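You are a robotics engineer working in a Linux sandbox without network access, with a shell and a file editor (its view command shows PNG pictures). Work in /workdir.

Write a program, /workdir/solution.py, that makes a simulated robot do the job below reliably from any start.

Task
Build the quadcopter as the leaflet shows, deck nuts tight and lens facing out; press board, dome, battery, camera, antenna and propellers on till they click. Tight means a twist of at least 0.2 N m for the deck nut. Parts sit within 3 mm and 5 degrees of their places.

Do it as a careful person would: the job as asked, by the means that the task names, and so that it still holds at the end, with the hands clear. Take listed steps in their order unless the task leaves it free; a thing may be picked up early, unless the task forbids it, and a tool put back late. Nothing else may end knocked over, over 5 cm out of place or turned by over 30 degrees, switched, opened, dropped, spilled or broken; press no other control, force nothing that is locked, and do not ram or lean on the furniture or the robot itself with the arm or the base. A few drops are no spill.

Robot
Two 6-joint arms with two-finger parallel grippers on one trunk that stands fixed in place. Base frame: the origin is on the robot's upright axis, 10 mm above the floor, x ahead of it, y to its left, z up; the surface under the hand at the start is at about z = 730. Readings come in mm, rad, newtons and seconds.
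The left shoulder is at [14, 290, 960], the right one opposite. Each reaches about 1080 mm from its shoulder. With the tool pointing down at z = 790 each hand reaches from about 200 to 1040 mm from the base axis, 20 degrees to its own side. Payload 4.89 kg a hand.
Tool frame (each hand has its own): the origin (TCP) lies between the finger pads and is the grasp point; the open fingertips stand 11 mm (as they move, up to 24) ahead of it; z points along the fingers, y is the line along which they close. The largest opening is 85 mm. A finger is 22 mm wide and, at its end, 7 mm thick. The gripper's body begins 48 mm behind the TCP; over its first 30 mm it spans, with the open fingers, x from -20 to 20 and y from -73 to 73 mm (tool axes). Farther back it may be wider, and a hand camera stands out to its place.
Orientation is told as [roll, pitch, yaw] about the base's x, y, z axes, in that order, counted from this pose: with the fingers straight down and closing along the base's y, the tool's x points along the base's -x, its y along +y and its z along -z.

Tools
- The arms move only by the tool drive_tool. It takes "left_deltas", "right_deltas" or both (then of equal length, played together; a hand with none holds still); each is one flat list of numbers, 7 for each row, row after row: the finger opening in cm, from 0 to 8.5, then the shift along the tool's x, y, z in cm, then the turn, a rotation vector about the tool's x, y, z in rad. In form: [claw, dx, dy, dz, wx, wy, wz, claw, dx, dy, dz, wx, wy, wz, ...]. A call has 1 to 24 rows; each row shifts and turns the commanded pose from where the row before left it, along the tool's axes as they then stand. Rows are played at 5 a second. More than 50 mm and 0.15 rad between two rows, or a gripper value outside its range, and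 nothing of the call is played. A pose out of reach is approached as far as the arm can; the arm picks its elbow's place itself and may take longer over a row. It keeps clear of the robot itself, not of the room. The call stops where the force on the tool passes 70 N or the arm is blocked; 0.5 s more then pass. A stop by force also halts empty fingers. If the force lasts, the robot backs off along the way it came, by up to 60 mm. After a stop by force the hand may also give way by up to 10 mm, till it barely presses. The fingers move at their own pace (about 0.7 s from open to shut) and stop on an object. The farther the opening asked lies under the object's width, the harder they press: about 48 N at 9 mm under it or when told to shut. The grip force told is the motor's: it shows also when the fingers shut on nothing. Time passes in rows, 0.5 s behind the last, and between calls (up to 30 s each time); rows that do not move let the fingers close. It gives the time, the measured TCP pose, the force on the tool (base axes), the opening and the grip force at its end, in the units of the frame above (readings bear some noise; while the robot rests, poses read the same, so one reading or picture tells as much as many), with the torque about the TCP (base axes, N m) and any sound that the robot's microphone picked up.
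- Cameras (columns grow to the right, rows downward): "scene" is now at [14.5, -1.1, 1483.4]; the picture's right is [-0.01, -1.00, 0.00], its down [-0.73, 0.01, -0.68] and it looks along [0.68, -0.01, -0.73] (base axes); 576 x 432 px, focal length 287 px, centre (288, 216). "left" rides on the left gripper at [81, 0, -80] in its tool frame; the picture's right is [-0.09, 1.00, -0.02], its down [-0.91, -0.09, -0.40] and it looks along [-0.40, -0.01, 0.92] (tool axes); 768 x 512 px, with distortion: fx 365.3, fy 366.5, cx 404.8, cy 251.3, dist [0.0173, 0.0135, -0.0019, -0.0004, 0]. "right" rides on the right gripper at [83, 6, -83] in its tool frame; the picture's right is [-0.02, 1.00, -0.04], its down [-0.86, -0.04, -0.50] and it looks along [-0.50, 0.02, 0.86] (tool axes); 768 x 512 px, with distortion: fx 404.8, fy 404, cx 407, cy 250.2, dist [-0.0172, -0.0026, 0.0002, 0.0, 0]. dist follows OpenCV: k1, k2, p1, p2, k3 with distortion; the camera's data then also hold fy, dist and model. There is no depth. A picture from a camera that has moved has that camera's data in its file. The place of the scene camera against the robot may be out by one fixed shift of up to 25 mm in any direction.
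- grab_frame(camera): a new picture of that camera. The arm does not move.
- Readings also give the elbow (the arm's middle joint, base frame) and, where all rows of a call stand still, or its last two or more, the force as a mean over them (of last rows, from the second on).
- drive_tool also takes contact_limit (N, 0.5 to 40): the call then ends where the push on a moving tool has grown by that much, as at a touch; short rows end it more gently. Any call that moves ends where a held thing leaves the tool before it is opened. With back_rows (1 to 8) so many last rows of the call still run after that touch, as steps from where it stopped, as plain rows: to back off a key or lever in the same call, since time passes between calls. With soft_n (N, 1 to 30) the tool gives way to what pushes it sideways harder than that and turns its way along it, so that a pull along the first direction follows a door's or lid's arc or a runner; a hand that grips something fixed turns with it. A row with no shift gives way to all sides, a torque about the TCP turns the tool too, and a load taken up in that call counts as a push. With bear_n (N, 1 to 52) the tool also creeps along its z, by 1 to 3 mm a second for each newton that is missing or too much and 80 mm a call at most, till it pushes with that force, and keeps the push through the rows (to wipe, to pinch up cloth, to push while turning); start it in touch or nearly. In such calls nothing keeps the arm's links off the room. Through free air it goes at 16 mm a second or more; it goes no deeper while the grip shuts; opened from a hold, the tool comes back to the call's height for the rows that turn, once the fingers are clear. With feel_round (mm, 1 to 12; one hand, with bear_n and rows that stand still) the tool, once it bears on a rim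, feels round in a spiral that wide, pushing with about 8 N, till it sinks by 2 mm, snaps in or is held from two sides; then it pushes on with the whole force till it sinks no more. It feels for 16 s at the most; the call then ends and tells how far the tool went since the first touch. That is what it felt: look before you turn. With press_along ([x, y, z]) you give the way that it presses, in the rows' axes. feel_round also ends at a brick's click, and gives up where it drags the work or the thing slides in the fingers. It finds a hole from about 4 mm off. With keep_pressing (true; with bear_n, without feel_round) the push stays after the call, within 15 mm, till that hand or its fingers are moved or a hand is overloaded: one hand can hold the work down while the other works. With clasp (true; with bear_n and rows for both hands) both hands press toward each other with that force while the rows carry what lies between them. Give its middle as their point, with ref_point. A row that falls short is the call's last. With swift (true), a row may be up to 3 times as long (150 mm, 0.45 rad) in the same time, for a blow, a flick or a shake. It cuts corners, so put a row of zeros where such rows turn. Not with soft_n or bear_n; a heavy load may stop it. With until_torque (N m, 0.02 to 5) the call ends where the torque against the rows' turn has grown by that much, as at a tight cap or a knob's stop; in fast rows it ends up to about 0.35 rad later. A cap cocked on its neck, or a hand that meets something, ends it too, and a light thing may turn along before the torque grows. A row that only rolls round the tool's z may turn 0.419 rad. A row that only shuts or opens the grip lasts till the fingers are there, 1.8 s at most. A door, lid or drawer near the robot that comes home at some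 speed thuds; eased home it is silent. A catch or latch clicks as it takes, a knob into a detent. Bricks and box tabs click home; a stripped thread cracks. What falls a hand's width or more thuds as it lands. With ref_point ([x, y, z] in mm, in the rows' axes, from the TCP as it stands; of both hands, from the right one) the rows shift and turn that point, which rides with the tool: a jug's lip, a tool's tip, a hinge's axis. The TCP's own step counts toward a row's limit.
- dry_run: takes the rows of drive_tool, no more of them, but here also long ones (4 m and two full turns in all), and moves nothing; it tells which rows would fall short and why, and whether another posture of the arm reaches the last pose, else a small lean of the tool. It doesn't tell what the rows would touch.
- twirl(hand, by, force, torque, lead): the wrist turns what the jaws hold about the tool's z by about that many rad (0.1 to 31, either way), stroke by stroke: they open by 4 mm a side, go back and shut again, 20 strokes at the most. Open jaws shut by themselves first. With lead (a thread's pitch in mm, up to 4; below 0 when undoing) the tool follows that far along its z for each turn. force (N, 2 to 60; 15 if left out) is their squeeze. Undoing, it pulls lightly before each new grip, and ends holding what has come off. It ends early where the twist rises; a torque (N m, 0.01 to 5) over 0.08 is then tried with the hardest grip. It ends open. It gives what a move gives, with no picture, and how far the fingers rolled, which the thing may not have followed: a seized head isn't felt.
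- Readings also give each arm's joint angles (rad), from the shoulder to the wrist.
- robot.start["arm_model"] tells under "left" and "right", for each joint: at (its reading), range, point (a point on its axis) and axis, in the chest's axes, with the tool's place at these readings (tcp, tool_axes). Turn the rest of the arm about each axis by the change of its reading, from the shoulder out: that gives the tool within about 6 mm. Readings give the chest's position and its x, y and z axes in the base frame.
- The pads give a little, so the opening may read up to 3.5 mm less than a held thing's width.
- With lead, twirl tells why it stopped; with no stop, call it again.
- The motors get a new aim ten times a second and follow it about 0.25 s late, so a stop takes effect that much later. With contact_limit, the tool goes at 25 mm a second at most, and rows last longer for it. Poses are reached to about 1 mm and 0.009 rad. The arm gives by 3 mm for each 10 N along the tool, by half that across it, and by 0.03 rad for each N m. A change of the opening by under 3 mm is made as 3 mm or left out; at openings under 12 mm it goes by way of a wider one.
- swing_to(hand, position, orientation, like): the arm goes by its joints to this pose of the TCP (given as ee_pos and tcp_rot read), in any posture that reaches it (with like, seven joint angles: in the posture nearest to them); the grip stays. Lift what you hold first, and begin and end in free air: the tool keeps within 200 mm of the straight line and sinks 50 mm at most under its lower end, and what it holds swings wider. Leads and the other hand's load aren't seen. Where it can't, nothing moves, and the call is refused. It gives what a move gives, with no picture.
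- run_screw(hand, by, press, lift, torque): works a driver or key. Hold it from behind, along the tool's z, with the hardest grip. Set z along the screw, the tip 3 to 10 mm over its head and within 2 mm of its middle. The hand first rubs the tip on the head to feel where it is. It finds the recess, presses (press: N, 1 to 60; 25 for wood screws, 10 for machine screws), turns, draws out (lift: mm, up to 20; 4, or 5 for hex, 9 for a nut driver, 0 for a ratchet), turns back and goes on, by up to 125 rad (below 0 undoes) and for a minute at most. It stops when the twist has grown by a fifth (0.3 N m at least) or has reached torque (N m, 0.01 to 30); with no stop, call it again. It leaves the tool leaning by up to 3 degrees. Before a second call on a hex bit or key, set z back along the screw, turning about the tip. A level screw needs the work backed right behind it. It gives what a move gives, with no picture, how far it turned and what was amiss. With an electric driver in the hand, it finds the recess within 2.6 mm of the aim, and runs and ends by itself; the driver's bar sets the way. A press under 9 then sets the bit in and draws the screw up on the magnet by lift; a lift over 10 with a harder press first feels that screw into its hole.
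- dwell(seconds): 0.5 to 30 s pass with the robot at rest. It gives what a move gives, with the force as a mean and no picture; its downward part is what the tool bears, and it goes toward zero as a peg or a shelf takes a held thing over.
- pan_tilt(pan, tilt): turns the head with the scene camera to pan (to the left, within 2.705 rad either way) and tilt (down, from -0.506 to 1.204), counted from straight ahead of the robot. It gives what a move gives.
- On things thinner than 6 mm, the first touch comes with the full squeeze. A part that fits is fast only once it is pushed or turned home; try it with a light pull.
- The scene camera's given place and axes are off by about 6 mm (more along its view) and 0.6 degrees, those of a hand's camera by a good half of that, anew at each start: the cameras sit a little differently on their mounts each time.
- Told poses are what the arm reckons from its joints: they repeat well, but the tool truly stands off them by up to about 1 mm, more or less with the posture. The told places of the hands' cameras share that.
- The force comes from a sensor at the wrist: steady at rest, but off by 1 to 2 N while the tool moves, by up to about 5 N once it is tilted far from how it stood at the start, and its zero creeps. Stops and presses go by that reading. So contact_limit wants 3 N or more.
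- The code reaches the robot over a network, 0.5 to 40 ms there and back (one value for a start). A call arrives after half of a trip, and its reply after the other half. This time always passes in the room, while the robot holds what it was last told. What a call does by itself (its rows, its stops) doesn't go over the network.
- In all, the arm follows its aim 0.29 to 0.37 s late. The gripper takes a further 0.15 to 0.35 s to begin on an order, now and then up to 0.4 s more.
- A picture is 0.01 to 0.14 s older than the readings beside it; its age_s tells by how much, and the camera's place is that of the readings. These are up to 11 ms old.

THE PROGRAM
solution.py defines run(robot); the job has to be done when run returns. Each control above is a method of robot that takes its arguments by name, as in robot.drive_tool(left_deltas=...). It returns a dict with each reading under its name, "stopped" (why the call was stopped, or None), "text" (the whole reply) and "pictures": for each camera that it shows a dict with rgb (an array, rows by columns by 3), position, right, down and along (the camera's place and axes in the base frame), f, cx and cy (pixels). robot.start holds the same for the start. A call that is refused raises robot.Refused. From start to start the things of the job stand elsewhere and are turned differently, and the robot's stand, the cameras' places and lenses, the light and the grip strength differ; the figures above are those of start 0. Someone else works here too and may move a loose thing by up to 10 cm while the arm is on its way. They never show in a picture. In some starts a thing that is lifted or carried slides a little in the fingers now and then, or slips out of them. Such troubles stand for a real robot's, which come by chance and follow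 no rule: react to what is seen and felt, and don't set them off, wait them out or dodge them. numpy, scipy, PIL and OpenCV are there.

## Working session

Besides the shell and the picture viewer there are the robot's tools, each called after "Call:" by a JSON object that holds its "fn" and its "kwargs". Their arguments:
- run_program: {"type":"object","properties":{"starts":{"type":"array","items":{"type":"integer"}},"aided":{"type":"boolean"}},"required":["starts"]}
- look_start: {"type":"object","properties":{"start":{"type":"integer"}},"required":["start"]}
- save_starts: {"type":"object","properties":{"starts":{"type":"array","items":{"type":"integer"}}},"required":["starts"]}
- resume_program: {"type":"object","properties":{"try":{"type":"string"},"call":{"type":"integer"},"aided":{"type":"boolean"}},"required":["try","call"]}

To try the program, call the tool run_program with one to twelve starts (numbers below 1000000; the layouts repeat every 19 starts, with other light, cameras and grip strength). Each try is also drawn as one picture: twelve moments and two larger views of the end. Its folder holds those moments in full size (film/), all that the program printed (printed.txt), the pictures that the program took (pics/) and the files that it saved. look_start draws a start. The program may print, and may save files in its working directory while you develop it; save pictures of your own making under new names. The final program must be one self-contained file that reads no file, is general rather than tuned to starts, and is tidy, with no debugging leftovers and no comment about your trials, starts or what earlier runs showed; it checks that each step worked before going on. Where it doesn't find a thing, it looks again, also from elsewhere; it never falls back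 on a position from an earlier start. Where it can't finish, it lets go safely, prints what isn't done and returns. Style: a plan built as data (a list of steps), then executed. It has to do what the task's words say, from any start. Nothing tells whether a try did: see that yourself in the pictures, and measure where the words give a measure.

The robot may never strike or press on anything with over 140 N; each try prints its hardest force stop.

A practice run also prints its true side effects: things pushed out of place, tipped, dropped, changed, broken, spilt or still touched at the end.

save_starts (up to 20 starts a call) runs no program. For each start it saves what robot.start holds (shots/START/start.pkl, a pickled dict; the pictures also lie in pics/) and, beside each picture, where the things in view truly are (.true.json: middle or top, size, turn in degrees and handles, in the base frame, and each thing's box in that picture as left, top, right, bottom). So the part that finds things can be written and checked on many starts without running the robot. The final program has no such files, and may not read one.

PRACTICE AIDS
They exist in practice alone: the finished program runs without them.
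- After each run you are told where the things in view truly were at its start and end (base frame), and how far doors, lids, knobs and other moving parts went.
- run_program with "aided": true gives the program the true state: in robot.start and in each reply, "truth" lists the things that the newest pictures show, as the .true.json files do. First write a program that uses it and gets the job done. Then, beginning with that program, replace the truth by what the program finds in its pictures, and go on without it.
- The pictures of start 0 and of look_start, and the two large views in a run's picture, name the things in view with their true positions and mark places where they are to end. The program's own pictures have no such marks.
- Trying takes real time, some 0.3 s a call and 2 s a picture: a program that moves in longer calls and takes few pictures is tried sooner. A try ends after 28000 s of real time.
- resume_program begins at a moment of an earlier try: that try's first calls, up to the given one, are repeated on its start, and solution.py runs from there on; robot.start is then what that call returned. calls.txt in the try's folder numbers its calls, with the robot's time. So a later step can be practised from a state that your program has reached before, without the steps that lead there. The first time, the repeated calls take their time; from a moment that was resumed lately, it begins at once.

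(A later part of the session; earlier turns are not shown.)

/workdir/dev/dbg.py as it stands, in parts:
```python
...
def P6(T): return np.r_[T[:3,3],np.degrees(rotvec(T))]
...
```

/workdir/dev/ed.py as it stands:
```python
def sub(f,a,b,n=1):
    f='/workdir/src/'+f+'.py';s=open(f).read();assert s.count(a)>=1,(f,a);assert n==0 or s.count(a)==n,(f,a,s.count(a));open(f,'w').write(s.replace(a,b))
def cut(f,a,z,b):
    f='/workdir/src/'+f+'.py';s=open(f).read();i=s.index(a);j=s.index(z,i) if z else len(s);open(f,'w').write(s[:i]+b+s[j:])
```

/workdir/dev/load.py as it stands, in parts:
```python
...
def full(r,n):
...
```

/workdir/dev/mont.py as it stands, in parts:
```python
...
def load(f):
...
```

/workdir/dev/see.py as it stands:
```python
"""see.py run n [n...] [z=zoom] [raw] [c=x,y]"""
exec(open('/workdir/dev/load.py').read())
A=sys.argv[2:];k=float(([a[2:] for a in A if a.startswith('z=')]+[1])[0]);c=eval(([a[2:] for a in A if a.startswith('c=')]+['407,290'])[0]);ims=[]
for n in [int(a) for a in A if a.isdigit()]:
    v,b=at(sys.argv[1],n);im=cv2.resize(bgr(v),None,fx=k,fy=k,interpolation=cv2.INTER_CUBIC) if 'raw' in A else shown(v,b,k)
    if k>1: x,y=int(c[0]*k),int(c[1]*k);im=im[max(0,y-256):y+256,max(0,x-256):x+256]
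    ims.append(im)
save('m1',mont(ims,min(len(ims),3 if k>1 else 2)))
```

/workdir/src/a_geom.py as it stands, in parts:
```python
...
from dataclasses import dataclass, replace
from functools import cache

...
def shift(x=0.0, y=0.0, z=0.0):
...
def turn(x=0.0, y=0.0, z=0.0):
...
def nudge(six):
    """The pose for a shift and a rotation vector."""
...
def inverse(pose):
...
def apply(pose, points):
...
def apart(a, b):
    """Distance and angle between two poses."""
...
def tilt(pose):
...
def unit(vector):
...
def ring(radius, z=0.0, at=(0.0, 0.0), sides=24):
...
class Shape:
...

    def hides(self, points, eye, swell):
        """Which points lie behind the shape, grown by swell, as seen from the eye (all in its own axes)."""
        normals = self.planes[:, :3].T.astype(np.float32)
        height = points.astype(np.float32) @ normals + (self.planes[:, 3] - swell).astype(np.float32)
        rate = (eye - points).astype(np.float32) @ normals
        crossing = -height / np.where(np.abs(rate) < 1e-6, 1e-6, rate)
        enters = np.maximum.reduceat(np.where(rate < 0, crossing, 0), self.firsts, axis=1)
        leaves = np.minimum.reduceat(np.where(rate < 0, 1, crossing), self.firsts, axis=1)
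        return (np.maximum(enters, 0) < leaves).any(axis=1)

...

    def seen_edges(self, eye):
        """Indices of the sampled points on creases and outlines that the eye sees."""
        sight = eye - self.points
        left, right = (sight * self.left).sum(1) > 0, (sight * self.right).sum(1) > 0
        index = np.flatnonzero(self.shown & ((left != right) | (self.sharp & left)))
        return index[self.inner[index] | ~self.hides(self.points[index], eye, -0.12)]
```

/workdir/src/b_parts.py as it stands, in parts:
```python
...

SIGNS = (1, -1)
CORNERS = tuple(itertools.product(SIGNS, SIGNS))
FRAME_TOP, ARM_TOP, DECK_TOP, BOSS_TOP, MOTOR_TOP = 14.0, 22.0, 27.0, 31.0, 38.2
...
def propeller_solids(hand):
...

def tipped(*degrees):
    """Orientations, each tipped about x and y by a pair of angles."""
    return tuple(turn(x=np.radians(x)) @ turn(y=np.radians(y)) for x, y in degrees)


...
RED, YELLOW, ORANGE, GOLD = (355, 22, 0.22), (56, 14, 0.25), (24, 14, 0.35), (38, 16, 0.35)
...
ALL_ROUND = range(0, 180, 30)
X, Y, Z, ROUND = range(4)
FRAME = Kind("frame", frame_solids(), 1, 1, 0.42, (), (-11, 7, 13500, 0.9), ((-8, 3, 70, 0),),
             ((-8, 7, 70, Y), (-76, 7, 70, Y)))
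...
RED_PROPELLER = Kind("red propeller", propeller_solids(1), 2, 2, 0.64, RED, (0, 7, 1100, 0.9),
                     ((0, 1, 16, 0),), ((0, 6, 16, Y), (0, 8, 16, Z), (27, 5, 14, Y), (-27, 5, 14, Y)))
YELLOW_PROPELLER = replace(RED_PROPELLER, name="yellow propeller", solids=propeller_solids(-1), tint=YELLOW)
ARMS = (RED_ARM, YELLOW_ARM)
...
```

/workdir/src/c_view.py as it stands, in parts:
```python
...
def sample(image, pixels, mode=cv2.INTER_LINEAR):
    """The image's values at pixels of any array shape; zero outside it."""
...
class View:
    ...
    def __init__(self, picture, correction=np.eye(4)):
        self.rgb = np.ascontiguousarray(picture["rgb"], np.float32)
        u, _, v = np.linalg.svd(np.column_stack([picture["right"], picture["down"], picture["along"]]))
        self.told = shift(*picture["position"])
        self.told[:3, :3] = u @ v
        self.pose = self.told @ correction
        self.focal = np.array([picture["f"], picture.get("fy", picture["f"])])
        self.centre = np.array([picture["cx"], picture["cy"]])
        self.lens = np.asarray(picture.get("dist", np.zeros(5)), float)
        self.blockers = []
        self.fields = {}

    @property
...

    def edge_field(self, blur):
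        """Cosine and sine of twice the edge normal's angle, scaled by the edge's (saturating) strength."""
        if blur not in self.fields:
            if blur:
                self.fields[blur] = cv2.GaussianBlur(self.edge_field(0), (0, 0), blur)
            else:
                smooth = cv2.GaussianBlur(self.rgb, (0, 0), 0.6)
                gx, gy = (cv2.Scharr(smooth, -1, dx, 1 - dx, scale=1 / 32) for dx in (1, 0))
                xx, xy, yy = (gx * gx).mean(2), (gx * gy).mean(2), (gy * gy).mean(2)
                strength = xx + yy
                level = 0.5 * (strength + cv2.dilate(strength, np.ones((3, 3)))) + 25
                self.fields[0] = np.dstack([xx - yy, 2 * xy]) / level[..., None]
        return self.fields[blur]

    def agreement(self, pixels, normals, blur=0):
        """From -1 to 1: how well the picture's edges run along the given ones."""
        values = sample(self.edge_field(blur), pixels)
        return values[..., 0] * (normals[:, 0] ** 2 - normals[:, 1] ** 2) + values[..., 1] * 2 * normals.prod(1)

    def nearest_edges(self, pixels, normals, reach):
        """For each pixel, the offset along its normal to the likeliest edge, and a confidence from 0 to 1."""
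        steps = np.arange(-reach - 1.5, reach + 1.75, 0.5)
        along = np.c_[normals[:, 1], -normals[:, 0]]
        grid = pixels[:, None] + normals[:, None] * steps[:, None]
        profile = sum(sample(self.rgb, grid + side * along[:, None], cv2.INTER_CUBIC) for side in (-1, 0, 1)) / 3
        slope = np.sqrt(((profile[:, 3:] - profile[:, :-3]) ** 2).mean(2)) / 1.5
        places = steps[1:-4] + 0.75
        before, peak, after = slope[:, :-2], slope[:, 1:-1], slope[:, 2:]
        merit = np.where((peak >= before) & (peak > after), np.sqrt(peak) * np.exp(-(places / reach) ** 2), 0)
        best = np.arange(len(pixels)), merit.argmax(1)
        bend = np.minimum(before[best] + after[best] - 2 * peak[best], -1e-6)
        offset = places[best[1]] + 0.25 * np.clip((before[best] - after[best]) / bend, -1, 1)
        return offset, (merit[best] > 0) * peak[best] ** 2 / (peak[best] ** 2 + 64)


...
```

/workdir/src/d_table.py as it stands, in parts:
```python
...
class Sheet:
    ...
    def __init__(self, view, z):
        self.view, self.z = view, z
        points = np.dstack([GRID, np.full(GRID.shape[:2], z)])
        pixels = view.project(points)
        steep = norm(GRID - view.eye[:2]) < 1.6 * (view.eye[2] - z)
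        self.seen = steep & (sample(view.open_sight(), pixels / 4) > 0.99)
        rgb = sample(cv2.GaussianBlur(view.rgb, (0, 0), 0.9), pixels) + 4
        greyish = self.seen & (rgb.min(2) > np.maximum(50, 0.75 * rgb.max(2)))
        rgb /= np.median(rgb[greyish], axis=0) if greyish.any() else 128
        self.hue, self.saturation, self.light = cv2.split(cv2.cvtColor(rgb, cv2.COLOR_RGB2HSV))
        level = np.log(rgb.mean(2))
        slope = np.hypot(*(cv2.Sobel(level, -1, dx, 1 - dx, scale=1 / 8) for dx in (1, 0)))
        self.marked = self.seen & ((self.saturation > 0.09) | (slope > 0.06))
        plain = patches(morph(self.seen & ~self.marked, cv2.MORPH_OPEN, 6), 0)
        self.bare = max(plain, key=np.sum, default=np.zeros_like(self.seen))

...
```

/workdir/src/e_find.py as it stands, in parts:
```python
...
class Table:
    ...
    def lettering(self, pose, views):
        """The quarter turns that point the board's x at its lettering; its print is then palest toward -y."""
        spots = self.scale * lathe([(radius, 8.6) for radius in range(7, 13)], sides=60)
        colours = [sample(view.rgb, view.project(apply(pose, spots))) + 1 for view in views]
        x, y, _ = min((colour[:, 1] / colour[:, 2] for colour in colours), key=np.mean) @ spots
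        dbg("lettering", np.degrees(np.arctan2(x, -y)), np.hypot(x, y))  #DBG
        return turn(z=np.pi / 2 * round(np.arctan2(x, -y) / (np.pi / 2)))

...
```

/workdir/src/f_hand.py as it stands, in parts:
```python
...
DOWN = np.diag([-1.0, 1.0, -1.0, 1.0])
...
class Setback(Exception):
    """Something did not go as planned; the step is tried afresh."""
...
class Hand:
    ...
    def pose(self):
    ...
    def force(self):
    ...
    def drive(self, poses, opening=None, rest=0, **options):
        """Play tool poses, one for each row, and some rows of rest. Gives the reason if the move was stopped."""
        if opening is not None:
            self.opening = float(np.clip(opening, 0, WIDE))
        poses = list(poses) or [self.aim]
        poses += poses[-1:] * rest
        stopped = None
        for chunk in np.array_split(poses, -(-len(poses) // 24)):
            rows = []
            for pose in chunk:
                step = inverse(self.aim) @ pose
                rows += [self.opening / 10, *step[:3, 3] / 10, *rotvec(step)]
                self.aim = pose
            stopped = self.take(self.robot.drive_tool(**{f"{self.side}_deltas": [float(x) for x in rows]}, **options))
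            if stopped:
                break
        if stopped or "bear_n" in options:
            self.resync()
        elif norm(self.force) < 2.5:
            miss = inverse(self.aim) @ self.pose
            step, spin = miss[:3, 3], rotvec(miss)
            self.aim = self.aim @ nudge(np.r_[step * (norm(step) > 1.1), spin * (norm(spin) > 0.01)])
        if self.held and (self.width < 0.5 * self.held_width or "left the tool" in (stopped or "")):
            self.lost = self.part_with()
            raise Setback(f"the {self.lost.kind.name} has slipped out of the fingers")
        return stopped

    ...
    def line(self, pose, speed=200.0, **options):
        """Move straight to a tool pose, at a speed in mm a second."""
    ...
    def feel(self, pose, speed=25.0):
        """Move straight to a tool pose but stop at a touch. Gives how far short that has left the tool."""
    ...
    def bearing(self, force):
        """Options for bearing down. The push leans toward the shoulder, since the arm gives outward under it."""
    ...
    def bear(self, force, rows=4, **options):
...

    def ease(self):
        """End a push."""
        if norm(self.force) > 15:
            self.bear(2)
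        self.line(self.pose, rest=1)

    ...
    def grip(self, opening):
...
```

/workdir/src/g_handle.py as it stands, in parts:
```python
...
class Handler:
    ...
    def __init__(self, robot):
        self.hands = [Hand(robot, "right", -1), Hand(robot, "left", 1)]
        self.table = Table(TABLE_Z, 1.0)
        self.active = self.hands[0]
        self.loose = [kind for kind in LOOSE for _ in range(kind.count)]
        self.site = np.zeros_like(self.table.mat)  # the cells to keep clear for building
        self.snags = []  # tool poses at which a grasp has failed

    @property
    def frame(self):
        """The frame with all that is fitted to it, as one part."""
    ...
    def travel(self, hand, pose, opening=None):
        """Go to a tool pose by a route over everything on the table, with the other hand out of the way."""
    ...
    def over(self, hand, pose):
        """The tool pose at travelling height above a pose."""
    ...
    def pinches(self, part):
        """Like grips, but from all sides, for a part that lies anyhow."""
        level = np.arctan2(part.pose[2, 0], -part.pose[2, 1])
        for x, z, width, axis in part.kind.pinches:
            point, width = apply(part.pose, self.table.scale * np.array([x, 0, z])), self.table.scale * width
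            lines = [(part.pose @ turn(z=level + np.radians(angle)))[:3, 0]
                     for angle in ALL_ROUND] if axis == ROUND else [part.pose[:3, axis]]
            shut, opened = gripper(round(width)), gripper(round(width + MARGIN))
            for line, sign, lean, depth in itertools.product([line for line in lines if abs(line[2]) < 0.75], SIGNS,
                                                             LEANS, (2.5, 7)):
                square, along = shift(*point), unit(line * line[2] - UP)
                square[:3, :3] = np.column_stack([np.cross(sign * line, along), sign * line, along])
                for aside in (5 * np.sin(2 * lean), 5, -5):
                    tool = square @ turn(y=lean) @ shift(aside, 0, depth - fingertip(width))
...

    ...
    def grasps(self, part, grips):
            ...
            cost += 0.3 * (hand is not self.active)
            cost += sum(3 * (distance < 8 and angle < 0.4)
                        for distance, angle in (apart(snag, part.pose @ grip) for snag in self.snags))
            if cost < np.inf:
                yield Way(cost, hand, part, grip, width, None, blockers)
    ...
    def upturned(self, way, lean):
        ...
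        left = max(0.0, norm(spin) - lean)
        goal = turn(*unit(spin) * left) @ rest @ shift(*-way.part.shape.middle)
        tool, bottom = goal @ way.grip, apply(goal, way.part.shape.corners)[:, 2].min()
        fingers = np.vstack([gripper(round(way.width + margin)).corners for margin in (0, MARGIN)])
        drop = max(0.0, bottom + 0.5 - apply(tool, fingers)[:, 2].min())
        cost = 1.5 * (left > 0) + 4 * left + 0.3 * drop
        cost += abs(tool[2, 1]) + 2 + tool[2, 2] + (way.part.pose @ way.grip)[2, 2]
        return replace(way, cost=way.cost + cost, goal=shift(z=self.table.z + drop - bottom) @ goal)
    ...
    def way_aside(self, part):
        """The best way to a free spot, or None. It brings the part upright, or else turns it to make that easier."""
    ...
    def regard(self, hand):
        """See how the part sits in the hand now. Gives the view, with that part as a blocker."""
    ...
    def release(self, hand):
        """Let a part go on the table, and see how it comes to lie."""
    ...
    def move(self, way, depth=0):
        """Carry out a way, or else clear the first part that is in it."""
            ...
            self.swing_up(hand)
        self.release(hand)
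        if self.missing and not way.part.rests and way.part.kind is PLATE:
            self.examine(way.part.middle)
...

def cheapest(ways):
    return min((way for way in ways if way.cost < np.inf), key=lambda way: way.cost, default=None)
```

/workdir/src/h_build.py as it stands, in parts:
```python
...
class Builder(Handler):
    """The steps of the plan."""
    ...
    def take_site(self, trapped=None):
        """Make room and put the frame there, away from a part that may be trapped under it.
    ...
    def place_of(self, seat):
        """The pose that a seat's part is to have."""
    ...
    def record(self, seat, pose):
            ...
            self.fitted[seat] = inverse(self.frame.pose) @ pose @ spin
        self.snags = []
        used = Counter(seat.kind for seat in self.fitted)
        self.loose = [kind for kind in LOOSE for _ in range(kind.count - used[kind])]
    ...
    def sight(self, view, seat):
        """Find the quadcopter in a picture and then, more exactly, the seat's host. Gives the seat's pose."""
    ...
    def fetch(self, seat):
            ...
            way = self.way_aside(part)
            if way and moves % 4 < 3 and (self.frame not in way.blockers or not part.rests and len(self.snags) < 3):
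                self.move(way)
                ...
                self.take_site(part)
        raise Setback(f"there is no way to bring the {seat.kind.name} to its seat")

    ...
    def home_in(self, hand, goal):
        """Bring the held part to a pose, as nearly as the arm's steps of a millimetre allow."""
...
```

```bash
cd /workdir; dmesg 2>/dev/null | grep -i "killed process\|out of memory" | tail -6 | cut -c1-220; free -m | head -2; for s in 119 120 121 122 123 125 126 127 128 129 130 131; do echo $s $(stat -c %y runs/051_start$s/state0000.z | cut -c12-19) $(stat -c %y runs/051_start$s/log.txt | cut -c12-19); done; cat dev/load.py
```

```text
               total        used        free      shared  buff/cache   available
Mem:            3984         357        3650          13         200        3626
119 16:34:17 17:36:58
120 16:33:25 17:37:38
121 16:35:03 16:38:03
122 16:35:00 16:37:54
123 16:33:24 17:35:50
125 16:34:10 17:34:58
126 16:35:13 16:37:52
127 16:35:03 16:38:23
128 16:34:11 17:56:33
129 16:33:25 19:03:59
130 16:34:09 17:42:15
131 16:33:26 16:35:10
import os
os.environ['OMP_NUM_THREADS']='1';os.environ['OPENBLAS_NUM_THREADS']='1'
import glob,time
for _f in sorted(glob.glob('/workdir/src/*.py')): exec(compile(open(_f).read(),_f,'exec'))
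exec(open('/workdir/dev/tools.py').read())
def dbg(*a): print(*[round(float(x),3) if isinstance(x,(float,np.floating)) else x for x in a])
def P6(T): return np.r_[T[:3,3],np.degrees(rotvec(T))]
def loadv(f):
    d=pickle.load(open(f,'rb'));v=View.__new__(View)
    v.rgb=cv2.imdecode(d['png'],1).astype(np.float32)
    for k in ('told','pose','focal','centre','lens','tool','side','width'): setattr(v,k,d[k])
    v.fields={};v.blockers=[(gripper(round(v.width)),v.tool,1.0)];v.n=int(f[-8:-4]);return v
def loadrun(d):
    log,seen=pickle.load(open(d+'/log.pkl','rb'));V={}
    for k,n in log: V.setdefault(k,[]).append(loadv(f'{d}/v{n:04d}.pkl'))
    T={}
    for t in seen: T[(t['name'],*t['centre'])]=t
    return V,list(T.values())
def save(n,im): cv2.imwrite(f'/workdir/v/{n}.png',im)
def bgr(v): return np.ascontiguousarray(v.rgb[...,::-1]).astype(np.uint8)
_src=open('/workdir/dev/dbg.py').read()
exec(_src[_src.index('def _seats'):_src.index('def _full')]+_src[_src.index('def restore'):_src.index('def dbg_mark')])
CANDS=[]
def rdir(r): return glob.glob(f'/workdir/runs/{r}*')[0]
class _R: start=pickle.load(open('/workdir/shots/0/start.pkl','rb'))
def at(r,n):
    """view n of run r and the builder's belief at the next picture"""
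    d=rdir(r);v=loadv(f'{d}/v{n:04d}.pkl');return v,belief(f'{d}/v{n:04d}.pkl')
def belief(f):
    b=Builder(_R);b.plan=make_plan();restore(b,b.plan,pickle.load(open(f,'rb'))['state']);b.S=_seats(b.plan);return b
def full(r,n):
    import zlib
    d=pickle.loads(zlib.decompress(open(f'{rdir(r)}/state{n:04d}.z','rb').read()))
    class R: start=d['start']
    b=Builder(R);b.plan=make_plan();restore(b,b.plan,d);b.S=_seats(b.plan);return b
def shown(v,b,k=1):
    im=cv2.resize(bgr(v),None,fx=k,fy=k,interpolation=cv2.INTER_CUBIC)
    B=[(p.shape,p.pose,(0,255,0)) for p in b.table.parts]+[(h.held.shape,v.tool@h.held.pose,(255,0,255)) for h in b.hands if h.held]
    for s,p,c in B:
        for u in v.trace(s,p,v.edges_of(s,p,[(a,q,0) for a,q,_ in B if q is not p]))[0]: cv2.circle(im,tuple(int(x) for x in ((u+.5)*k-.5)*4),2,c,-1,cv2.LINE_AA,2)
    return im
```

```bash
cd /workdir && cp -r src bak_src_9 && grep -n "\.rgb\|\.fields" src/*.py | cut -c1-170; cat > /tmp/e8.py <<'EOF'
exec(open('/workdir/dev/ed.py').read())
sub('a_geom','import cache','import cache, lru_cache')
cut('a_geom','    def hides(','    def seen_edges','''    def batches(self, points):
        """The points in lots that are small enough to be compared with all planes at once."""
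        return np.array_split(points, 1 + len(points) * len(self.planes) // 400_000)

    def hides(self, points, eye, swell):
        """Which points lie behind the shape, grown by swell, as seen from the eye (all in its own axes)."""
        normals, hidden = np.float32(self.planes[:, :3].T), []
        for batch in self.batches(points):
            height = np.float32(batch) @ normals + np.float32(self.planes[:, 3] - swell)
            rate = np.float32(eye - batch) @ normals
            crossing = -height / np.where(np.abs(rate) < 1e-6, 1e-6, rate)
            enters = np.maximum.reduceat(np.where(rate < 0, crossing, 0), self.firsts, axis=1)
            leaves = np.minimum.reduceat(np.where(rate < 0, 1, crossing), self.firsts, axis=1)
            hidden.append((np.maximum(enters, 0) < leaves).any(axis=1))
        return np.concatenate(hidden)

    def distance(self, points):
        """How far the points lie outside the shape, at least."""
        heights = (batch @ self.planes[:, :3].T + self.planes[:, 3] for batch in self.batches(points))
        return np.concatenate([np.maximum.reduceat(height, self.firsts, axis=1).min(axis=1) for height in heights])

''')
sub('c_view','np.ascontiguousarray(picture["rgb"], np.float32)','np.ascontiguousarray(picture["rgb"])')
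sub('c_view','        self.fields = {}\n','')
cut('c_view','    def edge_field(','    def agreement','''    @lru_cache(16)
    def edge_field(self, blur):
        """Cosine and sine of twice the edge normal's angle, scaled by the edge's (saturating) strength."""
        if blur:
            return cv2.GaussianBlur(self.edge_field(0), (0, 0), blur)
        smooth = cv2.GaussianBlur(np.float32(self.rgb), (0, 0), 0.6)
        gx, gy = (cv2.Scharr(smooth, -1, dx, 1 - dx, scale=1 / 32) for dx in (1, 0))
        xx, xy, yy = (gx * gx).mean(2), (gx * gy).mean(2), (gy * gy).mean(2)
        strength = xx + yy
        level = 0.5 * (strength + cv2.dilate(strength, np.ones((3, 3)))) + 25
        return np.dstack([xx - yy, 2 * xy]) / level[..., None]

''')
sub('c_view','''        grid = pixels[:, None] + normals[:, None] * steps[:, None]
        profile = sum(sample(self.rgb, grid''','''        grid, rgb = pixels[:, None] + normals[:, None] * steps[:, None], np.float32(self.rgb)
        profile = sum(sample(rgb, grid''')
sub('d_table','cv2.GaussianBlur(view.rgb,','cv2.GaussianBlur(np.float32(view.rgb),')
sub('e_find','sample(view.rgb,','sample(np.float32(view.rgb),')
EOF
python /tmp/e8.py; python dev/mem.py
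```

```text
src/c_view.py:20:        self.rgb = np.ascontiguousarray(picture["rgb"], np.float32)
src/c_view.py:29:        self.fields = {}
src/c_view.py:53:        seen = ((pixels > border) & (pixels < np.array(self.rgb.shape[1::-1]) - 1 - border)).all(-1)
src/c_view.py:62:        rows, columns = self.rgb.shape[:2]
src/c_view.py:79:        if blur not in self.fields:
src/c_view.py:81:                self.fields[blur] = cv2.GaussianBlur(self.edge_field(0), (0, 0), blur)
src/c_view.py:83:                smooth = cv2.GaussianBlur(self.rgb, (0, 0), 0.6)
src/c_view.py:88:                self.fields[0] = np.dstack([xx - yy, 2 * xy]) / level[..., None]
src/c_view.py:89:        return self.fields[blur]
src/c_view.py:101:        profile = sum(sample(self.rgb, grid + side * along[:, None], cv2.INTER_CUBIC) for side in (-1, 0, 1)) / 3
src/d_table.py:52:        rgb = sample(cv2.GaussianBlur(view.rgb, (0, 0), 0.9), pixels) + 4
src/e_find.py:234:        colours = [sample(view.rgb, view.project(apply(pose, spots))) + 1 for view in views]
start now 106 peak 106 cpu 1
frame fit 0.42905812041337293 now 264 peak 270 cpu 10
calibrated 0.3928887738622501 now 226 peak 270 cpu 19
calibrated 0.4138703508923522 now 226 peak 270 cpu 26
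[('frame', 1.0), ('deck p', 0.97), ('red ar', 1.0), ('red ar', 1.13), ('yellow', 1.05), ('yellow', 1.09), ('red pr', 1.05), ('red pr', 1.05), ('yellow', 1.14), ('yellow', 1.12), ('batter', 0.98), ('camera', 1.02), ('board', 1.07), ('deck n', 1.2), ('dome', 0.88), ('antenn', 0.8)]
bearings now 275 peak 275 cpu 46
site now 299 peak 299 cpu 56
HUNT [(5.32, 0.97, 88), (5.32, 0.97, 88), (5. now 313 peak 395 cpu 69
examine now 313 peak 395 cpu 69
```

```bash
cd /workdir && grep -h -A14 "pick .* propeller" runs/0[2-5]*/log.txt | grep "\] put" | awk '{t=int($(NF-1)+.5); c[t]++} END{for(k in c) print "tilt",k,c[k]}'; python - <<'EOF'
import glob,re,collections
R=collections.defaultdict(list)
for f in glob.glob('/workdir/runs/0[1-5]*/log.txt'):
    kind=put=None
    for l in open(f):
        m=re.match(r'\[\d+\] pick (.*?) (left|right) ',l)
        if m: kind=m[1].split()[-1];put=None
        m=re.match(r'\[\d+\] put \[.*\] (\S+) (\S+)$',l)
        if m: put=float(m[1]),float(m[2])
        if put and (put[0]>10 or put[1]>30):
            r=None
            if '] HUNT' in l and kind in l:
                m=re.search(r'\[\(.*?, .*?, (\d+)\)',l);r=int(m[1]) if m else -1
            elif '] follow' in l and kind in l and float(re.search(kind+r' (\S+)',l)[1])>.55: r='ok'
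            elif 'SETBACK' in l: r='SB'
            if r is not None: R[kind,round(put[0]/8)*8,round(put[1]/12)*12].append(r if isinstance(r,str) else round(r/15)*15);put=None
for k in sorted(R): print(k,dict(collections.Counter(R[k])))
EOF
```

```text
tilt 0 19
tilt 40 41
('antenna', 0, 48) {'ok': 20}
('antenna', 0, 60) {'ok': 8, 'SB': 1, 0: 1}
('antenna', 0, 72) {'ok': 2}
('antenna', 32, 60) {90: 1}
('antenna', 96, 0) {90: 2}
('arm', 8, 36) {'ok': 4}
('arm', 8, 48) {'ok': 2}
('arm', 8, 60) {'ok': 1}
('arm', 40, 48) {15: 1}
('arm', 56, 72) {'ok': 1}
('arm', 88, 0) {'SB': 1}
('arm', 96, 0) {90: 1, 'ok': 1}
('arm', 96, 12) {'ok': 1}
('board', 0, 36) {'ok': 1}
('dome', 56, 36) {60: 1}
('dome', 56, 72) {75: 1}
('dome', 64, 36) {165: 4, 0: 1}
('dome', 64, 72) {165: 2}
('dome', 72, 60) {165: 1}
('nut', 0, 36) {'ok': 1}
('nut', 0, 48) {'ok': 1}
('plate', 40, 48) {180: 1}
('plate', 56, 60) {0: 1}
('plate', 72, 72) {0: 1, 180: 1}
('propeller', 40, 48) {90: 1, 'ok': 43}
('propeller', 40, 60) {'ok': 1}
```

```bash
cd /workdir && grep -n "axis == ROUND" -B1 -A1 src/g_handle.py && grep -n "self.snags" src/g_handle.py src/h_build.py && cat > /tmp/e9.py <<'EOF'
exec(open('/workdir/dev/ed.py').read())
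sub('b_parts','X, Y, Z, ROUND = range(4)\n','')
sub('b_parts','SIGNS = (1, -1)\n','X, Y, Z, ROUND = (1, 0, 0), (0, 1, 0), (0, 0, 1), None\nSIGNS = (1, -1)\n')
sub('b_parts','def tipped(','''def propeller_pinches(hand):
    """By the hub, by a blade's edges or by its faces."""
    faces = [(23 * sign, 5, 3, (0, -hand * sign * np.sin(0.4), np.cos(0.4))) for sign in SIGNS]
    return (0, 6, 16, Y), (0, 8, 16, Z), (27, 5, 14, Y), (-27, 5, 14, Y), *faces


def tipped(''')
sub('b_parts','((0, 6, 16, Y), (0, 8, 16, Z), (27, 5, 14, Y), (-27, 5, 14, Y)))','propeller_pinches(1))')
sub('b_parts','solids=propeller_solids(-1), tint=YELLOW)','solids=propeller_solids(-1), tint=YELLOW,\n                           pinches=propeller_pinches(-1))')
sub('g_handle','if axis == ROUND else [part.pose[:3, axis]]','if axis is ROUND else [part.pose[:3, :3] @ axis]')
sub('f_hand','self.width < 0.5 * self.held_width or','self.width < 0.5 * self.held_width - 1 or')
sub('g_handle','''        self.snags = []  # tool poses at which a grasp has failed
''','''        self.snags = []  # tool poses at which a grasp has failed
        self.tried = []  # grips that have been tried to right a part
''')
sub('h_build','        self.snags = []\n','        self.snags, self.tried = [], []\n')
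cut('g_handle','            cost += sum(3 * (distance < 8','            if cost < np.inf','''            cost += 3 * repeats(part.pose @ grip, self.snags) + 0.7 * repeats(grip, self.tried)
''')
sub('g_handle','def cheapest(ways):','''def repeats(pose, earlier):
    return sum(distance < 8 and angle < 0.4 for distance, angle in (apart(other, pose) for other in earlier))


def cheapest(ways):''')
sub('g_handle','''        self.release(hand)
        if self.missing and''','''        if tilt(way.goal) > 0.2:
            self.tried.append(way.grip)
        self.release(hand)
        if self.missing and''')
sub('g_handle','''        cost = 1.5 * (left > 0) + 4 * left + 0.3 * drop
''','''        fall = apply(turn(*unit(spin) * -left) @ goal, way.part.shape.corners)[:, 2].min() - bottom
        cost = 1.5 * (left > 0) + 4 * left + 0.3 * drop + 0.1 * fall
''')
cut('h_build','            if way and moves % 4 < 3 and','        raise Setback(f"there is no way to bring','''            if not way or self.frame in way.blockers and (part.rests or len(self.snags) > 2):
                self.take_site(part)
            elif part.upright and moves % 4 == 3:
                self.take_site()
            else:
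                self.move(way)
''')
EOF
python /tmp/e9.py; cat > dev/c4.py <<'EOF'
exec(open('/workdir/dev/load.py').read())
for n in (1249,1505):
    b=full('051_start129',n);p=[p for p in b.table.parts if tilt(p.pose)>1][0]
    w=b.way_aside(p);print(round(w.cost,2),'width',w.width,'tilt',np.degrees(tilt(w.goal)).round(),'lean',np.degrees([tilt(p.pose@w.grip@DOWN),tilt(w.goal@w.grip@DOWN)]).round(),'z',(w.goal[2,3]-b.table.z).round(1),'xz',w.goal[2,0].round(2))
EOF
python dev/c4.py; dev/ev 051_start128 0 700 'SETBACK|pick deck|put|HUNT|GAP deck pl|SLID' | cut -c1-130
```

```text
227-            lines = [(part.pose @ turn(z=level + np.radians(angle)))[:3, 0]
228:                     for angle in ALL_ROUND] if axis == ROUND else [part.pose[:3, axis]]
229-            shut, opened = gripper(round(width)), gripper(round(width + MARGIN))
src/g_handle.py:42:        self.snags = []  # tool poses at which a grasp has failed
src/g_handle.py:181:            hunt = Hunt(self.table, views, place, self.snags)
src/g_handle.py:274:                        for distance, angle in (apart(snag, part.pose @ grip) for snag in self.snags))
src/g_handle.py:348:            self.snags.append(part.pose @ way.grip)
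src/h_build.py:146:        self.snags = []
src/h_build.py:252:            if way and moves % 4 < 3 and (self.frame not in way.blockers or not part.rests and len(self.snags) < 3):
5.85 width 2.9973614915175677 tilt 29.0 lean [21. 38.] z 5.4 xz 0.03
4.94 width 2.9973614915175677 tilt 19.0 lean [31. 50.] z 4.7 xz 0.13
[47] site 1.6 11 [630 50 743 0 0 -91] frame [628 107 743 0 0 178]
[47] pick frame right 0.03 [628 107 743 0 0 178] grip [ -7.92 0 19 0 0 180 ]
[57] put [630 50 743 0 0 -91] 0.0 0.1
[87] pick yellow arm left 0.22 [579 294 746 0.31 -8.9 4.04] grip [11 0 24 0 0 0 ]
[107] pick red arm left 0.41 [662 416 746 1.15 -8.85 14] grip [11 0 24 0 0 0 ]
[126] pick yellow arm left 0.81 [650 249 746 -3.13 -8.53 -40] grip [11 0 24 0 0 0 ]
[147] pick red arm left 0.35 [705 582 746 -5.5 -7.74 -70] grip [11 0 24 0 0 0 ]
[160] SLID 0.72 [-0.16 0.02 -0.33 0 2.71 0.21]
[168] pick deck plate left 0.03 [484 260 752 -4.26 -8.98 49] grip [ -1.11 1.31 27 4.2 9.02 -49]
[174] SETBACK the deck plate is not well between the fingers
[191] HUNT deck plate [483 261 759] [(np.float64(6.81), np.float64(0.92), 9
[191] pick deck plate left 0.06 [485 261 751 -4.28 -8.96 49 ] grip [ 0.47 -2.75 27 5.86 6.94 -80 ]
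[201] put [634 380 743 0 0 0 ] 0.0 7.46
[207] pick deck plate left 0.33 [634 380 743 0 0 -0.37] grip [ 0 0 20 0 0 0 ]
[224] GAP deck plate [0 0] [ 0.26 -0.22 4.59 -0.02 0.56 0.24] 4.59
[229] GAP deck plate [0 0] [-0.16 -0.59 5.18 0.27 -0.02 0.05] 5.18
[234] GAP deck plate [0.8 0 ] [-0.31 0.39 5.18 0.39 -0.07 -0.02] 5.18
[239] GAP deck plate [0 0.8] [-0.78 -0.09 4.88 -0.01 -0.3 -0.1 ] 4.88
[244] GAP deck plate [-0.8 0 ] [ 0.62 -0.09 4.58 0.1 -0.65 -0.09] 4.58
[251] GAP deck plate [0 -0.8] [ 1.08 0.03 5.09 -0.07 0.38 -0.1 ] 5.09
[257] GAP deck plate [1.4 0 ] [ 0.16 1.85 10 -0.07 0.38 0.31] 10
[264] GAP deck plate [0.99 0.99] [-1.34 1.19 10 0.04 0.27 -0.11] 10
[269] GAP deck plate [0 1.4] [-2.09 0.18 10 0.33 0.27 -0.1 ] 10
[274] GAP deck plate [-0.99 0.99] [-1.02 -1.42 5.28 0.05 -0.48 -0.1 ] 5.28
[279] GAP deck plate [-1.4 0 ] [-0.3 -1.14 10 -0.48 0.38 0.47] 10
[284] GAP deck plate [-0.99 -0.99] [ 0.15 -1.51 5.18 0.22 0.1 0.04] 5.18
[289] GAP deck plate [0 -1.4] [1.07 0.33 5.08 0.33 0.1 0.39] 5.08
[294] GAP deck plate [ 0.99 -0.99] [ 1.08 0.6 10 -0.19 -0.02 -0.13] 10
[295] SETBACK the deck plate does not go on to its seat
[301] SETBACK the deck plate has slipped out of the fingers
[315] HUNT deck plate [618 189 753] [(np.float64(8.96), np.float64(1.51), 167
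[315] pick deck plate left 7.46 [617 190 760 123 113 -10] grip [ 19 0.22 -13 -172 0 50]
[325] put [634 387 792 56 56 -76] 73 74
[340] HUNT deck plate [635 404 751] [(np.float64(9.15), np.float64(1.52), 179
[340] HUNT board [724 317 760] [(np.float64(0.01), np.float64(0.0), 43
[340] HUNT deck nut [721 336 756] [(np.float64(1.66), np.float64(0.35), 112
[350] HUNT board [773 97 760] [(np.float64(1.17), np.float64(0.25), 45
[350] HUNT deck nut [705 283 760] [(np.float64(1.05), np.float64(0.24), 129
[350] pick deck plate left 6.52 [ 635 403 759 -119 133 0.21] grip [ -34 0 -7.01 0 -117 0 ]
[352] SETBACK the deck plate is not where it was
[366] HUNT deck plate [707 454 751] [(np.float64(9.0), np.float64(1.46), 179
[366] HUNT board [592 545 846] [(np.float64(1.57), np.float64(0.37), 90
[366] HUNT deck nut [722 329 760] [(np.float64(1.16), np.float64(0.25), 114
[366] pick deck plate left 6.53 [707 454 758 130 123 1.91] grip [ 34 0 -7.02 153 0 93 ]
[376] SLID 1.33 [ 0.28 0.02 3.17 0.04 -2.2 -0.3 ]
[376] put [630 341 785 -43 -43 -82] 55 59
[391] HUNT deck plate [629 336 751] [(np.float64(8.45), np.float64(1.14), 1
[391] HUNT board [734 213 830] [(np.float64(1.41), np.float64(0.34), 27
[391] HUNT deck nut [723 335 755] [(np.float64(1.42), np.float64(0.29), 139
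[401] HUNT board [568 603 784] [(np.float64(-2.29), np.float64(-0.96), 142
[401] HUNT deck nut [721 326 754] [(np.float64(1.69), np.float64(0.37), 128
[401] pick deck plate left 0.38 [630 336 743 0 0 -90] grip [ 0 0 20 0 0 180 ]
[416] GAP deck plate [0 0] [-0.41 -0.2 0.32 0.03 -0.08 -0.1 ] 0.32
[421] pick deck nut left 0.18 [834 198 743 0 0 -4.68] grip [ 0 0 27 0 0 0 ]
[430] SETBACK the deck nut has slipped out of the fingers
[444] HUNT board [787 89 749] [(3.93, 0.83, 1
[444] HUNT deck nut [798 167 750] [(5.91, 1.31, 3
[444] HUNT deck nut [784 89 755] [(0.9, 0.19, 148
[480] HUNT deck nut [768 21 750] [(5.95, 1.33, 3
[480] pick deck nut left 0.18 [798 166 743 0 0 141] grip [ 0 0 27 0 0 -150 ]
[576] pick deck nut right 0.2 [ 767 22 743 0 0 -114] grip [ 0 0 27 0 0 150 ]
```

```bash
cd /workdir && for f in runs/0[2-5]*/log.txt; do grep "GAP deck plate" $f | awk '{printf "%.1f ", $NF} END{if(NR) printf "| "}'; done; echo; dev/lg 051_start128 213 234 150 | grep -v "host\|follow frame"; dev/lg 051_start128 295 301 130; python dev/see.py 051_start128 225 z=2
```

```text
4.6 4.7 -0.1 | 4.4 0.2 | 0.1 | 0.2 | 4.6 0.5 | 0.1 | -0.3 | 0.3 | -0.1 | 0.1 | -0.0 | 4.4 4.9 2.8 0.1 | 0.1 | 9.4 0.2 | 4.7 0.4 | -0.3 | 0.2 | 0.1 | -0.0 | 1.6 | 0.1 | 4.1 0.0 | 0.1 | 0.2 | 0.4 | -0.4 | 0.3 | 0.3 | 1.0 | 1.4 | 4.6 0.0 | -0.1 | 0.1 | 4.8 0.3 | 2.8 | -0.0 | 5.2 -0.1 | -0.1 | 4.6 5.2 5.2 4.9 4.6 5.1 10.2 10.2 10.2 5.3 10.1 5.2 5.1 10.3 0.3 | -0.1 | -0.1 | 
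[213] . l 428.8 [634.3 379.6 764.7] F [ 0.5 -0.1 0.6] Tz -0.01 w 55.8 44.3
[214] follow deck plate 0.928 [-0.06 -0.06 -0. 0. 0. 0.02] True
[214] in hand [-0.4 -0.02 -0.37 -0.19 -0.02 -0.3 ]
[215] . l 430.8 [634.3 379.7 784.4] F [ 0.1 0. -0.6] Tz -0.01 w 55.8 44.6
[216] . l 434.9 [631.6 49.3 838.7] F [ 0.3 0.6 -0.2] Tz 0.01 w 55.8 44.7
[217] regard 1.11 [-0.02 -0.06 -0. 0. 0. -0. ]
[218] . l 438.6 [628.8 51.1 801.3] F [-0.1 0. 0.3] Tz 0.02 w 55.8 44.8
[219] . l 440.1 [629.7 50.1 801.1] F [ 0.1 0.3 -0.3] Tz 0.01 w 55.8 44.3
[220] regard 1.08 [ 0.01 -0.01 -0. 0. -0. 0. ]
[221] . l 442.4 [630.7 50.2 799.2] F [0.3 0.1 0. ] Tz 0.01 w 55.8 44.8
[222] . l 443.8 [629.8 50. 799.2] F [-0.2 -0.2 -0.4] Tz 0.01 w 55.8 44.7
[223] . l 446.2 [629.6 50.2 791.5] F [0.4 0. 1.2] Tz 0.0 w 55.8 44.5 the force on the tool changed by as much as was asked; the commanded pose now lie
[224] . l 448.2 [629.8 50. 791.1] F [-1.7 0.2 7.3] Tz 0.07 w 55.8 44.5
[224] GAP deck plate [0 0] [ 0.26 -0.22 4.59 -0.02 0.56 0.24] 4.59
[225] . l 449.8 [628.8 49.9 799.7] F [ 0.1 0.2 -0.9] Tz -0.02 w 55.8 43.7
[226] regard 1.05 [-0.02 -0. -0. 0. 0. -0. ]
[227] . l 452.6 [629.5 50.9 798.9] F [-0.7 -0.3 -0.3] Tz 0.0 w 55.8 44.3
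[228] . l 454.9 [629.4 50.8 792. ] F [-0.4 -0.4 1.2] Tz 0.0 w 55.8 44.7 the force on the tool changed by as much as was asked; the commanded pose now 
[229] . l 456.9 [629.3 50.6 791.7] F [0.5 0.4 8.2] Tz -0.03 w 55.8 44.5
[229] GAP deck plate [0 0] [-0.16 -0.59 5.18 0.27 -0.02 0.05] 5.18
[230] . l 458.4 [629.1 51.3 799.7] F [-0.2 0.1 -0.6] Tz -0.01 w 55.8 43.9
[231] regard 1.07 [-0.01 -0. -0. 0. -0. -0. ]
[232] . l 460.6 [630.2 51.4 798.8] F [0. 0. 0.1] Tz -0.01 w 55.8 44.7
[233] . l 462.8 [629.9 51.2 791.8] F [0.1 0. 0.9] Tz 0.0 w 55.8 44.3 the force on the tool changed by as much as was asked; the commanded pose now lie
[234] . l 464.8 [630. 51.2 791.7] F [-1. -0.7 7.3] Tz 0.02 w 55.8 44.9
[234] GAP deck plate [0.8 0. ] [-0.31 0.39 5.18 0.39 -0.07 -0.02] 5.18
[295] . l 556.8 [626.2 49.7 799.5] F [-0.2 0.2 -0.1] Tz -0.01 w 55.8 44.0
[295] SETBACK the deck plate does not go on to its seat
[295] ===== 6 recover cpu 167.93
[296] . r 558.2 [ 329.9 -559.8 1020.1] F [-0.1 0.6 0.3] Tz 0.01 w 85.0 0.1
[297] . r 559.4 [ 329.9 -559.8 1020.1] F [-0.3 0.6 0.2] Tz 0.01 w 85.0 0.1
[298] . l 560.7 [626.2 49.7 799.4] F [ 0.2 0.5 -0.2] Tz -0.01 w 55.8 44.4
[299] . l 562.5 [626.1 49.8 839.9] F [-0.2 0. -0.9] Tz -0.01 w 55.8 43.9
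[300] . l 564.5 [626.6 49.8 893.3] F [ 0. -0.1 -0.9] Tz -0.01 w 55.8 43.8
[301] . l 566.5 [621.3 241.7 893.3] F [-0.3 0. 0.2] Tz 0.0 w 9.8 2.0 the held thing left the tool; the commanded pose is now the m
[301] SETBACK the deck plate has slipped out of the fingers
[301] ===== 6 recover cpu 168.05Traceback (most recent call last):
  File "/workdir/dev/see.py", line 5, in <module>
    v,b=at(sys.argv[1],n);im=cv2.resize(bgr(v),None,fx=k,fy=k,interpolation=cv2.INTER_CUBIC) if 'raw' in A else shown(v,b,k)
        ~~^^^^^^^^^^^^^^^
  File "<string>", line 28, in at
  File "<string>", line 9, in loadv
FileNotFoundError: [Errno 2] No such file or directory: '/workdir/runs/051_start128/v0225.pkl'
```

```bash
cd /workdir && cat > /tmp/e10.py <<'EOF'
exec(open('/workdir/dev/ed.py').read())
sub('f_hand','''    def ease(self):''','''    def wiggle(self):
        """Work a part that has caught to and fro, under a light push."""
        rows = [nudge([np.cos(t), np.sin(t), 0, 0, 0, 0.02 * np.sin(1.5 * t)]) for t in np.linspace(0, 4 * np.pi, 20)]
        self.drive([self.aim @ row for row in rows] + [self.aim], rest=3, **self.bearing(6))

    def ease(self):''')
EOF
grep -q "def wiggle" src/f_hand.py || python /tmp/e10.py; cat > dev/exp8.py <<'EOF'
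def _enter(self,way,seat):
    hand, spin, lead = way.hand, inverse(self.place_of(seat)) @ way.goal, seat.lead * self.table.scale
    self.travel(hand, self.over(hand, way.goal @ inverse(hand.held.pose)))
    goal = self.sight(self.regard(hand), seat) @ spin
    hand.feel(shift(z=lead + 4) @ goal @ inverse(hand.held.pose))
    gap=lambda:(hand.pose @ hand.held.pose - goal)[2, 3]
    n=0
    for offset in [(0, 0), (0, 0), *ring(0.8, sides=4),*ring(0.7, sides=7)]:
        goal = shift(*offset[:2]) @ self.sight(self.regard(hand), seat) @ spin
        self.home_in(hand, shift(z=lead + 2) @ goal)
        hand.feel(shift(z=-gap() - 2) @ hand.aim, 8)
        if gap() > seat.play: hand.bear(8)
        g=gap();m='-'
        if seat.play<g<lead-2:
            n+=1
            if n%3: hand.wiggle();m='wiggle'
            else: hand.bear(8,feel_round=2);m='round'
        print(m,round(g,1),round(gap(),1),hand.force.round(0),P6(self.frame.pose).round(1)[[0,1,5]])
        hand.ease()
        hand.line(shift(z=lead + 3 - gap()) @ hand.pose, 20, rest=1)
    raise Quit
Builder.enter=_enter
EOF
ls runs/051_start128/state0[12]*; python dev/build.py state=runs/051_start128/state0191.z exp=dev/exp8.py setbacks=1
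```

```text
runs/051_start128/state0107.z
runs/051_start128/state0126.z
runs/051_start128/state0147.z
runs/051_start128/state0168.z
runs/051_start128/state0174.z
runs/051_start128/state0191.z
runs/051_start128/state0295.z
2551 lines
```

Call:
{"fn": "resume_program", "kwargs": {"try": "051_start128", "call": 191}}

```text
start 128: the program ran to its end; ended at 571 s after 120 calls; force stops 0; side effects: qc deck is still touched; picture: runs/052_start128/film.png
truly, at the start (base frame, mm): quadcopter frame middle [639.0, 107.0, 760.0], turned -92.0 degrees; red motor arm middle [718.0, 548.0, 761.0], turned -71.0 degrees; yellow motor arm middle [617.0, 297.0, 761.0], turned 4.0 degrees; red motor arm middle [699.0, 426.0, 761.0], turned 15.0 degrees; yellow motor arm middle [679.0, 226.0, 761.0], turned -40.0 degrees; deck plate middle [483.0, 261.0, 759.0], turned 139.0 degrees; deck nut middle [835.0, 199.0, 751.0], turned 52.0 degrees; deck nut middle [768.0, 22.0, 751.0], turned 101.0 degrees; flight board middle [788.0, 90.0, 749.0], turned -41.0 degrees; clear dome middle [600.0, -97.0, 761.0], turned 133.0 degrees; flight battery middle [847.0, 15.0, 754.0], turned -94.0 degrees; flight camera middle [810.0, -105.0, 755.0], turned 108.0 degrees; stub antenna middle [721.0, -141.0, 751.0], turned -1.0 degrees; red propeller middle [748.0, -288.0, 752.0], turned 26.0 degrees; yellow propeller middle [524.0, 74.0, 752.0], turned 135.0 degrees; red propeller middle [826.0, -206.0, 752.0], turned 35.0 degrees
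truly, at the end (base frame, mm): quadcopter frame middle [623.0, 64.0, 760.0], turned -3.0 degrees; red motor arm middle [572.0, 6.0, 767.0], turned -135.0 degrees; yellow motor arm middle [670.0, 2.0, 767.0], turned -46.0 degrees; red motor arm middle [675.0, 99.0, 767.0], turned 41.0 degrees; yellow motor arm middle [577.0, 105.0, 767.0], turned 130.0 degrees; deck plate middle [622.0, 54.0, 786.0], turned -3.0 degrees; deck nut middle [768.0, 22.0, 751.0], turned 101.0 degrees; clear dome middle [600.0, -97.0, 761.0], turned 133.0 degrees; flight battery middle [847.0, 15.0, 754.0], turned -94.0 degrees; flight camera middle [810.0, -105.0, 755.0], turned 108.0 degrees; stub antenna middle [721.0, -141.0, 751.0], turned -1.0 degrees; red propeller middle [748.0, -288.0, 752.0], turned 26.0 degrees; yellow propeller middle [524.0, 74.0, 752.0], turned 135.0 degrees; red propeller middle [826.0, -206.0, 752.0], turned 35.0 degrees; yellow propeller middle [633.0, -228.0, 752.0], turned -177.0 degrees; deck trestle middle [722.0, 308.0, 764.0], turned -104.0 degrees
- 0.0 0.0 [0. 0. 4.] [629.9  50.6 -92.2]
- 0.0 0.0 [-0.  0.  1.] [629.7  51.3 -92.2]
wiggle 4.9 0.0 [-0.  0.  5.] [630.   51.1 -92.2]
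wiggle 4.4 -0.4 [-1.  1.  5.] [629.6  51.4 -92.2]
round 5.1 -0.3 [-0. -0.  2.] [628.3  51.9 -91.9]
wiggle 4.6 -0.3 [-2.  1.  7.] [627.8  52.2 -92. ]
wiggle 4.4 -0.2 [ 0. -2.  5.] [626.9  52.1 -92.4]
- -0.1 -0.1 [-0.  0.  1.] [626.4  52.3 -92.6]
round 4.7 -0.3 [-0.  0.  2.] [626.3  52.3 -92.9]
wiggle 4.8 -0.6 [-0. -3.  7.] [625.   52.5 -92.9]
wiggle 4.5 -0.5 [0. 1. 5.] [623.7  52.9 -93.5]
- -0.4 -0.4 [ 2. -1. 10.] [622.3  52.7 -93.6]
round 4.7 -0.3 [-1. -0.  2.] [622.4  52.6 -93.5]
```

```bash
cd /workdir && cat > /tmp/e11.py <<'EOF'
exec(open('/workdir/dev/ed.py').read())
cut('f_hand','    def wiggle(','    def ease(','')
sub('h_build','''                hand.bear(8)
''','''                hand.bear(8)
            if seat.play < gap() < lead - 2:
                hand.bear(8, feel_round=2)
''')
sub('g_handle','''            lines = [(part.pose @ turn(z=level + np.radians(angle)))[:3, 0]
                     for angle in ALL_ROUND] if axis is ROUND else [part.pose[:3, :3] @ axis]
''','''            axes = [turn(z=level + np.radians(angle))[:3, 0] for angle in ALL_ROUND] if axis is ROUND else [axis]
            lines = [part.pose[:3, :3] @ axis for axis in axes]
''')
sub('g_handle','''        goal = turn(*unit(spin) * left) @ rest @ shift(*-way.part.shape.middle)
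''','''        resting = rest @ shift(*-way.part.shape.middle)
        goal = turn(*unit(spin) * left) @ resting
''')
sub('g_handle','apply(turn(*unit(spin) * -left) @ goal, way','apply(resting, way')
EOF
python /tmp/e11.py; python dev/build.py state=runs/051_start129/state1249.z until=21 setbacks=2
```

```text
2527 lines
```

Call:
{"fn": "resume_program", "kwargs": {"try": "051_start129", "call": 1249}}

```text
start 129: the program ran to its end; ended at 2946 s after 49 calls; force stops 0; side effects: none; picture: runs/053_start129/film.png
truly, at the start (base frame, mm): quadcopter frame middle [651.0, -75.0, 753.0], turned 96.0 degrees; red motor arm middle [609.0, 73.0, 754.0], turned 41.0 degrees; yellow motor arm middle [477.0, 3.0, 754.0], turned 139.0 degrees; red motor arm middle [749.0, -1.0, 754.0], turned -37.0 degrees; yellow motor arm middle [502.0, 170.0, 754.0], turned -95.0 degrees; deck plate middle [796.0, 140.0, 755.0], turned -178.0 degrees; deck nut middle [587.0, -415.0, 744.0], turned 5.0 degrees; flight board middle [757.0, 326.0, 742.0], turned 162.0 degrees; clear dome middle [558.0, -157.0, 754.0], turned 50.0 degrees; flight battery middle [466.0, -321.0, 747.0], turned 14.0 degrees; flight camera middle [592.0, -274.0, 748.0], turned -179.0 degrees; stub antenna middle [473.0, -159.0, 744.0], turned -15.0 degrees; red propeller middle [689.0, -500.0, 745.0], turned -79.0 degrees; yellow propeller middle [695.0, -198.0, 745.0], turned 167.0 degrees; red propeller middle [747.0, -311.0, 745.0], turned -122.0 degrees; yellow propeller middle [472.0, -108.0, 745.0], turned 174.0 degrees
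truly, at the end (base frame, mm): quadcopter frame middle [650.0, -37.0, 753.0], turned 149.0 degrees; red motor arm middle [723.0, -10.0, 760.0], turned 15.0 degrees; yellow motor arm middle [639.0, 40.0, 760.0], turned 104.0 degrees; red motor arm middle [588.0, -43.0, 760.0], turned -167.0 degrees; yellow motor arm middle [673.0, -95.0, 760.0], turned -76.0 degrees; deck plate middle [656.0, -27.0, 766.0], turned -31.0 degrees; deck nut middle [636.0, -60.0, 770.0], turned 104.0 degrees; deck nut middle [676.0, 6.0, 770.0], turned 127.0 degrees; flight board middle [656.0, -27.0, 773.0], turned 148.0 degrees; clear dome middle [656.0, -27.0, 780.0], turned 2.0 degrees; flight battery middle [620.0, -86.0, 761.0], turned -31.0 degrees; flight camera middle [693.0, 35.0, 762.0], turned 149.0 degrees; stub antenna middle [607.0, -108.0, 768.0], turned -32.0 degrees; red propeller middle [550.0, -53.0, 783.0], turned -167.0 degrees; yellow propeller middle [629.0, 79.0, 783.0], turned -76.0 degrees; red propeller middle [747.0, -311.0, 745.0], turned -122.0 degrees
```

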